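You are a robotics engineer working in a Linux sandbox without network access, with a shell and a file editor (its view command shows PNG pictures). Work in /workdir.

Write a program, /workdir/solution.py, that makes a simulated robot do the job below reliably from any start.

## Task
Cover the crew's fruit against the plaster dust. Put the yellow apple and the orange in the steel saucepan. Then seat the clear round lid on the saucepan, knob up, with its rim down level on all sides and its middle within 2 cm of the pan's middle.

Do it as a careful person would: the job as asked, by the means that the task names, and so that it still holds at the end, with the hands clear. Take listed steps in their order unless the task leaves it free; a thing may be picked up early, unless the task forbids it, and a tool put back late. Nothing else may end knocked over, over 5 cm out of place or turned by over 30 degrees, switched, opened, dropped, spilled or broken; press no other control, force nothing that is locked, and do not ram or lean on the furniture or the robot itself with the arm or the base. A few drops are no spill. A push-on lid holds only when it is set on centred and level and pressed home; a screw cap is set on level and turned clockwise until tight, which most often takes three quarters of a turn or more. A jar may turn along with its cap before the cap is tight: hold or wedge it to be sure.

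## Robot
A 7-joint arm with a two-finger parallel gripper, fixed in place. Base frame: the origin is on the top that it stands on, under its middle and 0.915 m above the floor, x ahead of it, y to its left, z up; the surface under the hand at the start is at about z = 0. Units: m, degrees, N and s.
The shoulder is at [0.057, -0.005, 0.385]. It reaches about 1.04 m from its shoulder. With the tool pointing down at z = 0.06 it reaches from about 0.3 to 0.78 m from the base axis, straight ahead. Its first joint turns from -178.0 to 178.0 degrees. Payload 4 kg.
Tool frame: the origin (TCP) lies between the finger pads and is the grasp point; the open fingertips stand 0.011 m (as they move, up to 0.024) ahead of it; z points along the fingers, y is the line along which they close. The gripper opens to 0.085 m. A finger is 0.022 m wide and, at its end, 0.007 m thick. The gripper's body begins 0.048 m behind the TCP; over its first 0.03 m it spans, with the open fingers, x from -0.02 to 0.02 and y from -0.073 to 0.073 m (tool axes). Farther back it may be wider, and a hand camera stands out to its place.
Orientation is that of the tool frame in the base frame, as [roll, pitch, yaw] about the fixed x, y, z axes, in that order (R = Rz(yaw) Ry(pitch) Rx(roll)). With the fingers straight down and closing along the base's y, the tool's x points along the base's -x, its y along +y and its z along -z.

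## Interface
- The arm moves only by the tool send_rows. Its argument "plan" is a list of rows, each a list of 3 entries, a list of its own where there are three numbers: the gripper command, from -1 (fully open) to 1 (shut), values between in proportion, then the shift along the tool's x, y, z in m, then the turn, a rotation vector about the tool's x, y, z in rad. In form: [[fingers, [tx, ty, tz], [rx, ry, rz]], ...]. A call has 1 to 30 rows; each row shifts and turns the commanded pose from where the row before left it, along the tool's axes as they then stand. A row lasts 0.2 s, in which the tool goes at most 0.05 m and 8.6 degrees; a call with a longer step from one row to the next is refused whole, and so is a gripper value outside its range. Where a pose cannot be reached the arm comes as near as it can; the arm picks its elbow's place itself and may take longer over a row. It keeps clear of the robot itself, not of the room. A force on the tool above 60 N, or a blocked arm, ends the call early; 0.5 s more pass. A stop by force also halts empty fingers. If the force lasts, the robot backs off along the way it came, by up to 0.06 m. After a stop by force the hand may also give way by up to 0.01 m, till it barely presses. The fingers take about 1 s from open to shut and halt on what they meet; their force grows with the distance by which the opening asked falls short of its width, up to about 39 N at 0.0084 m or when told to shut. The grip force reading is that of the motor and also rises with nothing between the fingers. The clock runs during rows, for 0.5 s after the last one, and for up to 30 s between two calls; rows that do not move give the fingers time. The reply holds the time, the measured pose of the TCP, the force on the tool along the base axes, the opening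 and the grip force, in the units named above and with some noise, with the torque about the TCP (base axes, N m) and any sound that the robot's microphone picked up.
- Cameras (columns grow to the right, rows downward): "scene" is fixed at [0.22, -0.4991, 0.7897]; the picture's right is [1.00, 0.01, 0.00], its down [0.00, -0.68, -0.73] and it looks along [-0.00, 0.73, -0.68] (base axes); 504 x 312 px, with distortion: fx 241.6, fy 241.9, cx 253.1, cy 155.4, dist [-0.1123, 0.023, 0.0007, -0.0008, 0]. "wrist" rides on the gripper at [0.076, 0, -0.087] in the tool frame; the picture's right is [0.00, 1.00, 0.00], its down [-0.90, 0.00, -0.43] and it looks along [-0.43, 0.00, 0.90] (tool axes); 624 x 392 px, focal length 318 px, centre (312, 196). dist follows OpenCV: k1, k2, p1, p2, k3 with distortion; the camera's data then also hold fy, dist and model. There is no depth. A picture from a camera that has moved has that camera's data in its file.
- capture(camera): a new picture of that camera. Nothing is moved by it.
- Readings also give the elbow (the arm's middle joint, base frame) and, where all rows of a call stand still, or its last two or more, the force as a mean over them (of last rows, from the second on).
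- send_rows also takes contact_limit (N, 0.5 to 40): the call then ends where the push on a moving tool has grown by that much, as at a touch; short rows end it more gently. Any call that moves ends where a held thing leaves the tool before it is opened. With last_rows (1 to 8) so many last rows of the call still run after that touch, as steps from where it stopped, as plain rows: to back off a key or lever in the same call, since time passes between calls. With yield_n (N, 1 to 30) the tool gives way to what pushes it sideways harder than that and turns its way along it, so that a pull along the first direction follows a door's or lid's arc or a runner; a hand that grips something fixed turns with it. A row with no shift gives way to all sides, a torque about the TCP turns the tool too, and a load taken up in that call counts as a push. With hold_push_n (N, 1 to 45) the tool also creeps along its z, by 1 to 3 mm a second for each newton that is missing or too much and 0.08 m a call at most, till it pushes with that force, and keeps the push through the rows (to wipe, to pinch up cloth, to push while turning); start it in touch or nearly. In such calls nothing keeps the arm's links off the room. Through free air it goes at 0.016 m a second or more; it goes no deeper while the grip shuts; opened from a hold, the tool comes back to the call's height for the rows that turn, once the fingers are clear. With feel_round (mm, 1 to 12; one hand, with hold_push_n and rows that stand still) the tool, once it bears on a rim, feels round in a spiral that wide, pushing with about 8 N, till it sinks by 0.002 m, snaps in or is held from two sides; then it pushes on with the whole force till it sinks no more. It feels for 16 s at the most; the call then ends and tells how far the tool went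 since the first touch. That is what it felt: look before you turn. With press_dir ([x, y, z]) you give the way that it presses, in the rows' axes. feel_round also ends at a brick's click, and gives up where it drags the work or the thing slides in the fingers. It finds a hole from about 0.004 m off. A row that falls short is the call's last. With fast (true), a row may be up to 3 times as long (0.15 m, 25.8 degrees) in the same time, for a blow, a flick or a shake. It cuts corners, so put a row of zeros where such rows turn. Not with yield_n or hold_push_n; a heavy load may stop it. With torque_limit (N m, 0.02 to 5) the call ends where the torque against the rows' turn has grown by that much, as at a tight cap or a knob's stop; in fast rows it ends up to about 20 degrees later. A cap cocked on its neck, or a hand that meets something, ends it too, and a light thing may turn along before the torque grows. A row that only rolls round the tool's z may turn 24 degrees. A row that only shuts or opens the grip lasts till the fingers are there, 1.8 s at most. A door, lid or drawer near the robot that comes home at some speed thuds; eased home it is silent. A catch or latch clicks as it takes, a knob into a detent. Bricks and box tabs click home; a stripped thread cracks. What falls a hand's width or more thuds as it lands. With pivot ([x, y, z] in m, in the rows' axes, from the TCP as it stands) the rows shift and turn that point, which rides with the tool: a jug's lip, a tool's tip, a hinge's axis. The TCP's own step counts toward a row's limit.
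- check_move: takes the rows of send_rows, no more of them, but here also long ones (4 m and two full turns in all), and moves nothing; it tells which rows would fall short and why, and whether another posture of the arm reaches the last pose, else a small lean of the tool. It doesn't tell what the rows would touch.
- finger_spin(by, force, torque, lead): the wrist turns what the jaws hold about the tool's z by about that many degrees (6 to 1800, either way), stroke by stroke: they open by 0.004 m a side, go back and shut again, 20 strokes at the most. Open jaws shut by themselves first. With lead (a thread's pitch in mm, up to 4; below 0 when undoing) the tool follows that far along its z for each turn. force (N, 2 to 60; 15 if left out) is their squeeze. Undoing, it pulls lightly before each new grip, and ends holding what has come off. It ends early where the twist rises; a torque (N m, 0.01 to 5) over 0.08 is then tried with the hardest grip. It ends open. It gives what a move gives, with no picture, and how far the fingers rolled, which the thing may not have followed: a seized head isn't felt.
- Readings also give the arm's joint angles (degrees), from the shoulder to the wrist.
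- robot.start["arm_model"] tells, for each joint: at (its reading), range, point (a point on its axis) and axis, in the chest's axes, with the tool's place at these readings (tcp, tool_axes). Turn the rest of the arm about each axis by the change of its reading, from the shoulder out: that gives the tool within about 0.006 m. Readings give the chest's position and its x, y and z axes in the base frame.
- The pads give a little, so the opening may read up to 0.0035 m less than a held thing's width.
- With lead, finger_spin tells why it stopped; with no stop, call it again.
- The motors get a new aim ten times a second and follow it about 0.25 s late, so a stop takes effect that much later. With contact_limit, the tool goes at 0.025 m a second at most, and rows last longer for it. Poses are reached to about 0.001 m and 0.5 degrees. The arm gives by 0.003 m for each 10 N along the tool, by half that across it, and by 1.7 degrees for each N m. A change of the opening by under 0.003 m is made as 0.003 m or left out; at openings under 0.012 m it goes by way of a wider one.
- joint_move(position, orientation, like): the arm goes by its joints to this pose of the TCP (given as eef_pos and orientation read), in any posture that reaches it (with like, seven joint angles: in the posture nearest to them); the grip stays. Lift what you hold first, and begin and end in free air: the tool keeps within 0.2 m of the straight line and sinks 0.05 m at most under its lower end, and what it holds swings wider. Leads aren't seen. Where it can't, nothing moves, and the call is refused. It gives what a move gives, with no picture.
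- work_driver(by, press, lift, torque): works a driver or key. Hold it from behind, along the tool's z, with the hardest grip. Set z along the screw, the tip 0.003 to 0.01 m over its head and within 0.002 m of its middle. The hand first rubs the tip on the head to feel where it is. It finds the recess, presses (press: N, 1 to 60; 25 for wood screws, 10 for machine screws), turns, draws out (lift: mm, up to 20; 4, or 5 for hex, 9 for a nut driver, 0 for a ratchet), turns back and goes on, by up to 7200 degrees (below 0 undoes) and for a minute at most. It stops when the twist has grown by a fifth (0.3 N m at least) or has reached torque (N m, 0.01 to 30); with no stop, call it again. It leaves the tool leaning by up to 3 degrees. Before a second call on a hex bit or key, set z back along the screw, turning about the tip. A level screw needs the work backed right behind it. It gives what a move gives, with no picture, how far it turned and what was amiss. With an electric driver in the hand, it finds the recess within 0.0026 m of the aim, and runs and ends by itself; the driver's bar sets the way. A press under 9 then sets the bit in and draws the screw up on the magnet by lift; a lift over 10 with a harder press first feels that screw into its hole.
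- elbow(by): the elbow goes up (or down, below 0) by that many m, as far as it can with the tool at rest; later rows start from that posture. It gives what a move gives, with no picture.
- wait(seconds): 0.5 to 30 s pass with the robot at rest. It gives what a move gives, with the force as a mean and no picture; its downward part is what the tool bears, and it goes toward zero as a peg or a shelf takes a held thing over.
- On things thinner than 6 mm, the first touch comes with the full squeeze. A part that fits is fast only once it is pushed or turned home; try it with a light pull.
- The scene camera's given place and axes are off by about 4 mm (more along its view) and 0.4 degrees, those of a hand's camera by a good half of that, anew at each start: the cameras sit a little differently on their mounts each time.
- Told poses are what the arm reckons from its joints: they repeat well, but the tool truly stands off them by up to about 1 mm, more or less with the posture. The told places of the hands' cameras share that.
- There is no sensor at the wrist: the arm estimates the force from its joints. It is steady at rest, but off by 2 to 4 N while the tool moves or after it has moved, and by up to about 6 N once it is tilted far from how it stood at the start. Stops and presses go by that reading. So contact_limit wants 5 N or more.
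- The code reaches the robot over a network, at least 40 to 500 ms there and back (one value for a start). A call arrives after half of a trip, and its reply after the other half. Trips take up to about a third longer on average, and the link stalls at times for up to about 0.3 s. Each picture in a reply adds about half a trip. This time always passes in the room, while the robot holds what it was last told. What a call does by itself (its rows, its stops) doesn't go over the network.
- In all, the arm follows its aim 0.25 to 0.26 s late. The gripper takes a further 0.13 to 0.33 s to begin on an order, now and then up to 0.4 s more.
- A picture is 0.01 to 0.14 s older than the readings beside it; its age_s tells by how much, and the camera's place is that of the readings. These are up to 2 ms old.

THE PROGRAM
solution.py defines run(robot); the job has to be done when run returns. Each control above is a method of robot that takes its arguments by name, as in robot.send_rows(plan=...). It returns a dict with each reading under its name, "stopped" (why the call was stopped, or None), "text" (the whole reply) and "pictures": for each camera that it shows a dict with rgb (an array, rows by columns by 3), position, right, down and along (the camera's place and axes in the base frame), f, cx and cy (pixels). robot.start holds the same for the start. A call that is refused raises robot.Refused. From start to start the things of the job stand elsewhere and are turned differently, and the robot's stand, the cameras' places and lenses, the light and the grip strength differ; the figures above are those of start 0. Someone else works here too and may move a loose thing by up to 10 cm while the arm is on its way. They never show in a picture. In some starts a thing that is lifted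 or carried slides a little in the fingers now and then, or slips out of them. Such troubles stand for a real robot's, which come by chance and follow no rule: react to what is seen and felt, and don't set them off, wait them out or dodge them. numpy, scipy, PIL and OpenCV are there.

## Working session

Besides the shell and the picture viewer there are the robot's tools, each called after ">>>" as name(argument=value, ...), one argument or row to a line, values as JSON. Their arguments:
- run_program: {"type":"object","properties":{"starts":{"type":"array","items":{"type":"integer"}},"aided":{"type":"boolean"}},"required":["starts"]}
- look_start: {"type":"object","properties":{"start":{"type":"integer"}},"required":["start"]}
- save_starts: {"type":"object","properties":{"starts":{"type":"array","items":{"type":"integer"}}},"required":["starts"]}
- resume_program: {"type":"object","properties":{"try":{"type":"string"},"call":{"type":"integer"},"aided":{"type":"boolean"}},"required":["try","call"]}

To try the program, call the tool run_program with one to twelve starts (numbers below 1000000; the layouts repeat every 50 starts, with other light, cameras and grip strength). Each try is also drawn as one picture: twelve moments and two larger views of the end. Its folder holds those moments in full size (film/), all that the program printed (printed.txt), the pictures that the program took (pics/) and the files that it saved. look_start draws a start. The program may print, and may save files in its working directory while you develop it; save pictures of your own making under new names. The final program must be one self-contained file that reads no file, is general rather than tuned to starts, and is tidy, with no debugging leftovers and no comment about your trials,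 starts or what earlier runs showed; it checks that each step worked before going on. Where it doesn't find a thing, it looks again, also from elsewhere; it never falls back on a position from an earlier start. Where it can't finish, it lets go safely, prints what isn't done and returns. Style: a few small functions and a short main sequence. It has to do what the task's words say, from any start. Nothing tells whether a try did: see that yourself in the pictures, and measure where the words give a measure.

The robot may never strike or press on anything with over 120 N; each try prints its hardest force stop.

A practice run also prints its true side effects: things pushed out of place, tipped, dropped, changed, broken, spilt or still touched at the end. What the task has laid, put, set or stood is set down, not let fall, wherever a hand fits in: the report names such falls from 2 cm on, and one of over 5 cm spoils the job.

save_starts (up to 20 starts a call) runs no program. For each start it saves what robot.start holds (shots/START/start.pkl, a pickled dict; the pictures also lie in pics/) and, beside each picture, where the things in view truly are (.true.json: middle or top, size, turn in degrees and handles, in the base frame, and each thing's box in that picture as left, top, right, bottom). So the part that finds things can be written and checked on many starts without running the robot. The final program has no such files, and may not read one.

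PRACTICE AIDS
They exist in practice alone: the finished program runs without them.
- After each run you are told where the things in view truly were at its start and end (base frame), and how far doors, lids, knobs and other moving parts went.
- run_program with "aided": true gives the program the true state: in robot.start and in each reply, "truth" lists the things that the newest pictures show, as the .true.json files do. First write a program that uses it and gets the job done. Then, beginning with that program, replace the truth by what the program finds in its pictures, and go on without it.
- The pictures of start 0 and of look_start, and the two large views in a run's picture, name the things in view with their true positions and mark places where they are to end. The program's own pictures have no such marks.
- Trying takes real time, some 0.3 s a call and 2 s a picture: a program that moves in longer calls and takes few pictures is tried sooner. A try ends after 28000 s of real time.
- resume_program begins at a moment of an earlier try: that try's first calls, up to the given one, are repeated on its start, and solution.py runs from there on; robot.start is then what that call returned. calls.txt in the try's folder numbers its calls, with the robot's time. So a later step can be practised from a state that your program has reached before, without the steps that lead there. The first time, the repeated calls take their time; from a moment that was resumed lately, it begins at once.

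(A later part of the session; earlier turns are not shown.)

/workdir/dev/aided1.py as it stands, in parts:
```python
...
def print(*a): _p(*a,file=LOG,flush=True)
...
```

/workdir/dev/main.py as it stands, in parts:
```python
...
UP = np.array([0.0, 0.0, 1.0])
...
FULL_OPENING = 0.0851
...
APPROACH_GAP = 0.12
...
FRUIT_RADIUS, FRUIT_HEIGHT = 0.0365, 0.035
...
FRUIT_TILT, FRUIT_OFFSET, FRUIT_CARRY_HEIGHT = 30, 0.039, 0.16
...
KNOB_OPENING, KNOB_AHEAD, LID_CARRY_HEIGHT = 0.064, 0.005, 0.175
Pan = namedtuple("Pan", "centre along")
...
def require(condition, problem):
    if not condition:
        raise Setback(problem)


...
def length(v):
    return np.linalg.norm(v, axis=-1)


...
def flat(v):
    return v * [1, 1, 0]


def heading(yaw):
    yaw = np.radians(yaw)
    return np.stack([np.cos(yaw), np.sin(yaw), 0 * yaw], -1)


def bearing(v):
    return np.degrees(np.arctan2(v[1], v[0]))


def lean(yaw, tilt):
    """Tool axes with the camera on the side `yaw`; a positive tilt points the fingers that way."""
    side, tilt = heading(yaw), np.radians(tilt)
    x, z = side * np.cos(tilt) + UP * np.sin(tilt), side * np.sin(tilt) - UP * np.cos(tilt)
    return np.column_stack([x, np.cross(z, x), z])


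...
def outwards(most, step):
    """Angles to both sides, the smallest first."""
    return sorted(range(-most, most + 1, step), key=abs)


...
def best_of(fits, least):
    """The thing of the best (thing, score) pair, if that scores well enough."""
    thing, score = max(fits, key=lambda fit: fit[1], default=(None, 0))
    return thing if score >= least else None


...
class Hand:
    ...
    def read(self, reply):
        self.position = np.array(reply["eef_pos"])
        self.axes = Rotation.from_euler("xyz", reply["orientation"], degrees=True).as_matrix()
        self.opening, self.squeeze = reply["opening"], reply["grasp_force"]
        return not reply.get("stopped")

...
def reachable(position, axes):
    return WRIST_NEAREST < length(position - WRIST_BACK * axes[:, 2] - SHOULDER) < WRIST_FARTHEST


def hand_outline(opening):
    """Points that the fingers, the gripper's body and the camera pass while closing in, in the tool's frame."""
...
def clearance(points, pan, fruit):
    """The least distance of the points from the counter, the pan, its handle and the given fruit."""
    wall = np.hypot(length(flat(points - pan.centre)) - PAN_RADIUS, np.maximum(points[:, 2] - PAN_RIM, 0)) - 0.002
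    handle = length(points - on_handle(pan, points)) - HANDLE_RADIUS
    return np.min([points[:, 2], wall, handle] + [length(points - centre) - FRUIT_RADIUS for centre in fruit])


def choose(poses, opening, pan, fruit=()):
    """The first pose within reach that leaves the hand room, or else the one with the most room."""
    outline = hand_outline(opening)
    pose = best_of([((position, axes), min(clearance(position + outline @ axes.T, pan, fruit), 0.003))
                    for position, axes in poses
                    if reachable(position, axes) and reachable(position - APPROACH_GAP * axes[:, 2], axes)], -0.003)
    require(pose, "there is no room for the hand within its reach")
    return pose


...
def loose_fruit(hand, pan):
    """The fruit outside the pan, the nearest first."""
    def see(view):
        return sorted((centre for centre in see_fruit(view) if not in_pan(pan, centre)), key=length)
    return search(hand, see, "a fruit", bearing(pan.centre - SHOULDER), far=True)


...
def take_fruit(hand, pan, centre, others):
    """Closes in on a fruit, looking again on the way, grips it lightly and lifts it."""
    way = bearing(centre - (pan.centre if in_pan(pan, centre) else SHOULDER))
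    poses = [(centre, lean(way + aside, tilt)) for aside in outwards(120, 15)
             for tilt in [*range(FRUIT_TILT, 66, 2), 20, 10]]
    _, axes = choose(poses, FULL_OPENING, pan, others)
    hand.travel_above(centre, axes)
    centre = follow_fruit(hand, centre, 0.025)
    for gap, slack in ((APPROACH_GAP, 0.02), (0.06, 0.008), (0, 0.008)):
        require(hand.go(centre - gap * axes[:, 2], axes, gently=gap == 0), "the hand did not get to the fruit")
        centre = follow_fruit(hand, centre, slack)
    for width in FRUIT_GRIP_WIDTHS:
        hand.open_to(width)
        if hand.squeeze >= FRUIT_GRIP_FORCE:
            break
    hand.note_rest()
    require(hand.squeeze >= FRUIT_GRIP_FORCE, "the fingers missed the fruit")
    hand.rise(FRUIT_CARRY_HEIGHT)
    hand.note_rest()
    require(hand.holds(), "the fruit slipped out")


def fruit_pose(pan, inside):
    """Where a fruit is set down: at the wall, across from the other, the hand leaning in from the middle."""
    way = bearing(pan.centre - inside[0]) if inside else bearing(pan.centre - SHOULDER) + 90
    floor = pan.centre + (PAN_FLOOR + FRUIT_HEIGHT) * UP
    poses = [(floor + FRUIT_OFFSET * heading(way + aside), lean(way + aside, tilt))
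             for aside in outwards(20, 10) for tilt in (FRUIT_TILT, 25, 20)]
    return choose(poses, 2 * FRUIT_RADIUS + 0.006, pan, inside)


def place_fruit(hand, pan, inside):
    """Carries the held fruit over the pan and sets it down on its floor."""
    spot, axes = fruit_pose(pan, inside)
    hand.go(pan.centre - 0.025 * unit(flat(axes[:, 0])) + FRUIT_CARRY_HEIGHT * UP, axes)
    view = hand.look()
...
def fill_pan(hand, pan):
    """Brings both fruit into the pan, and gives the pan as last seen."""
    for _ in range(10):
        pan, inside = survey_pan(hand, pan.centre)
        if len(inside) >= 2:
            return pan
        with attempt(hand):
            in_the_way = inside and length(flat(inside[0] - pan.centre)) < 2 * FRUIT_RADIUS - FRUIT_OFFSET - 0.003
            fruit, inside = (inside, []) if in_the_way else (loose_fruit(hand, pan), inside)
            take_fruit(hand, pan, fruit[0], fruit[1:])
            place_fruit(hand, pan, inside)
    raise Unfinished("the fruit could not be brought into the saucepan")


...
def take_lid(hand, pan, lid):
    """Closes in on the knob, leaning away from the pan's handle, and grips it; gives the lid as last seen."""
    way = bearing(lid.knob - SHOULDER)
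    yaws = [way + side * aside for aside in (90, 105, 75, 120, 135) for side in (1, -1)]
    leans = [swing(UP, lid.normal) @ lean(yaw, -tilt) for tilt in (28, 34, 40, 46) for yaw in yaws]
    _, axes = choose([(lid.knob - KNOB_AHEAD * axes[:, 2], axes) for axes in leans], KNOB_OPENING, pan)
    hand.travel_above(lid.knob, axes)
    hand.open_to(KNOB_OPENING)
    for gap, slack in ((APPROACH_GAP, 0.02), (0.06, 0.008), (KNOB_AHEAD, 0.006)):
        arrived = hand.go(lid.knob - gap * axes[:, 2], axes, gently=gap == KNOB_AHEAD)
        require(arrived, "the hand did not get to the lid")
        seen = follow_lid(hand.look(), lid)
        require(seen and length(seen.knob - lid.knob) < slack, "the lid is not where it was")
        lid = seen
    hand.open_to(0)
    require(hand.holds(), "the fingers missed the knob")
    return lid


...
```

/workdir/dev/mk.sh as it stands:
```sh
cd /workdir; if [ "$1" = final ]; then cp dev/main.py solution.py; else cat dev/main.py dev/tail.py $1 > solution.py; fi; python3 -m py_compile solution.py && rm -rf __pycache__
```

```bash
cd /workdir/dev; python3 - <<'E'
s=open('main.py').read()
def rep(a,b):
    global s
    assert s.count(a)==1,(s.count(a),a)
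    s=s.replace(a,b)
rep('''    """The first pose within reach that leaves the hand room, or else the one with the most room."""
    outline = hand_outline(opening)
    pose = best_of([((position, axes), min(clearance(position + outline @ axes.T, pan, fruit), 0.003))
                    for position, axes in poses
                    if reachable(position, axes) and reachable(position - APPROACH_GAP * axes[:, 2], axes)], -0.003)
    require(pose, "there is no room for the hand within its reach")
    return pose
''','''    """The first pose within reach that leaves the hand room, or else the one with the most, if it is enough."""
    outline = hand_outline(opening)
    return best_of([((position, axes), min(clearance(position + outline @ axes.T, pan, fruit), 0.003))
                    for position, axes in poses
                    if reachable(position, axes) and reachable(position - APPROACH_GAP * axes[:, 2], axes)], -0.003)
''')
rep('''    _, axes = choose(poses, FULL_OPENING, pan, others)
''','''    pose = choose(poses, FULL_OPENING, pan, others)
    require(pose, "there is no room for the hand at the fruit")
    _, axes = pose
''')
rep('''    """Where a fruit is set down: at the wall, across from the other, the hand leaning in from the middle."""''',
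'''    """Where a fruit can be set down: at the wall, across from the other, the hand leaning in from the middle."""''')
rep('''    return choose(poses, 2 * FRUIT_RADIUS + 0.006, pan, inside)


def place_fruit(hand, pan, inside):
    """Carries the held fruit over the pan and sets it down on its floor."""
    spot, axes = fruit_pose(pan, inside)
''','''    free = [pose for pose in poses if all(length(pose[0] - other) > 2 * FRUIT_RADIUS - 0.003 for other in inside)]
    return choose(free, 2 * FRUIT_RADIUS + 0.006, pan, inside)


def place_fruit(hand, pan, spot, axes):
    """Carries the held fruit over the pan and sets it down on its floor."""
''')
rep('''    """Brings both fruit into the pan, and gives the pan as last seen."""''',
'''    """Brings both fruit into the pan, moving the first aside if it leaves no room; gives the pan as last seen."""''')
rep('''            in_the_way = inside and length(flat(inside[0] - pan.centre)) < 2 * FRUIT_RADIUS - FRUIT_OFFSET - 0.003
            fruit, inside = (inside, []) if in_the_way else (loose_fruit(hand, pan), inside)
            take_fruit(hand, pan, fruit[0], fruit[1:])
            place_fruit(hand, pan, inside)
''','''            pose = fruit_pose(pan, inside)
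            fruit, pose = (loose_fruit(hand, pan), pose) if pose else (inside, fruit_pose(pan, []))
            require(pose, "there is no room for the hand in the saucepan")
            take_fruit(hand, pan, fruit[0], fruit[1:])
            place_fruit(hand, pan, *pose)
''')
rep('''    _, axes = choose([(lid.knob - KNOB_AHEAD * axes[:, 2], axes) for axes in leans], KNOB_OPENING, pan)
''','''    pose = choose([(lid.knob - KNOB_AHEAD * axes[:, 2], axes) for axes in leans], KNOB_OPENING, pan)
    require(pose, "there is no room for the hand at the lid")
    _, axes = pose
''')
open('main.py','w').write(s)
E
cat > t_fp.py <<'E'
import numpy as np
from main import *
pan=Pan(np.array([.4,0,0]),np.array([1.,0,0]))
def fm(p): return '   none   ' if p is None else '%4.0f/%2.0f'%(bearing(p[1][:,0]),np.degrees(np.arcsin(p[1][2,0])))
for r in (0,.015,.028,.033,.04,.046):
    row=[]
    for a in range(0,181,22):
        c=pan.centre+r*heading(a)+.04*UP
        p=fruit_pose(pan,[c])
        if p is None:
            way=bearing(c-pan.centre)
            q=choose([(c, lean(way + aside, tilt)) for aside in outwards(120, 15) for tilt in [*range(FRUIT_TILT, 66, 2), 20, 10]],FULL_OPENING,pan)
            row.append('move'+fm(q)+('%3.0f'%(1e3*clearance(q[0]+hand_outline(FULL_OPENING)@q[1].T,pan,[])) if q else ''))
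        else: row.append('put '+fm(p)+'%3.0f'%(1e3*clearance(p[0]+hand_outline(.079)@p[1].T,pan,[c])))
    print(r,*row,sep='|')
E
python3 t_fp.py; awk 'length>120' main.py
```

```text
0|move   0/10  5|move   0/10  5|move   0/10  5|move   0/10  5|move   0/10  5|move   0/10  5|move   0/10  5|move   0/10  5|move   0/10  5
0.015|move   0/10  6|move  22/10  6|move  44/20  6|move  66/20  6|move  73/20  3|move 110/10  6|move 132/20  6|move 154/20  6|move 176/20  6
0.028|move -15/10  1|move   7/10  1|move  44/20  4|move  66/30  4|move  88/32  3|move 110/20  4|move 132/30  6|move 154/30  6|move 176/30  6
0.033|put  180/30  6|put -158/30  6|put -136/30  6|put -114/30  6|put  -92/30  6|put  -80/30  5|put  -48/30  6|put  -46/30  6|put  -24/20  2
0.04|put  180/30  6|put -158/30  6|put -136/30  6|put -114/30  6|put  -92/30  6|put  -80/30  5|put  -48/30  6|put  -46/30  6|put  -24/20  2
0.046|put  180/30  6|put -158/30  6|put -136/30  6|put -114/30  6|put  -92/30  6|put  -80/30  5|put  -48/30  6|put  -46/30  6|put  -24/20  2
```

```bash
cd /workdir; bash dev/mk.sh; cp dev/main.py dev/main_v5.py; tail -5 solution.py
```

```text
def run(robot):
    p = _Proxy(robot); t = _time.process_time(); _run(p); _log('END', p.last['t'], 'caps', _N[0], 'calls', p.n, 'cpu %.0f' % (_time.process_time() - t))
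_print = print
def require(condition, problem):
    if not condition: _log('SETBACK', problem); raise Setback(problem)
```

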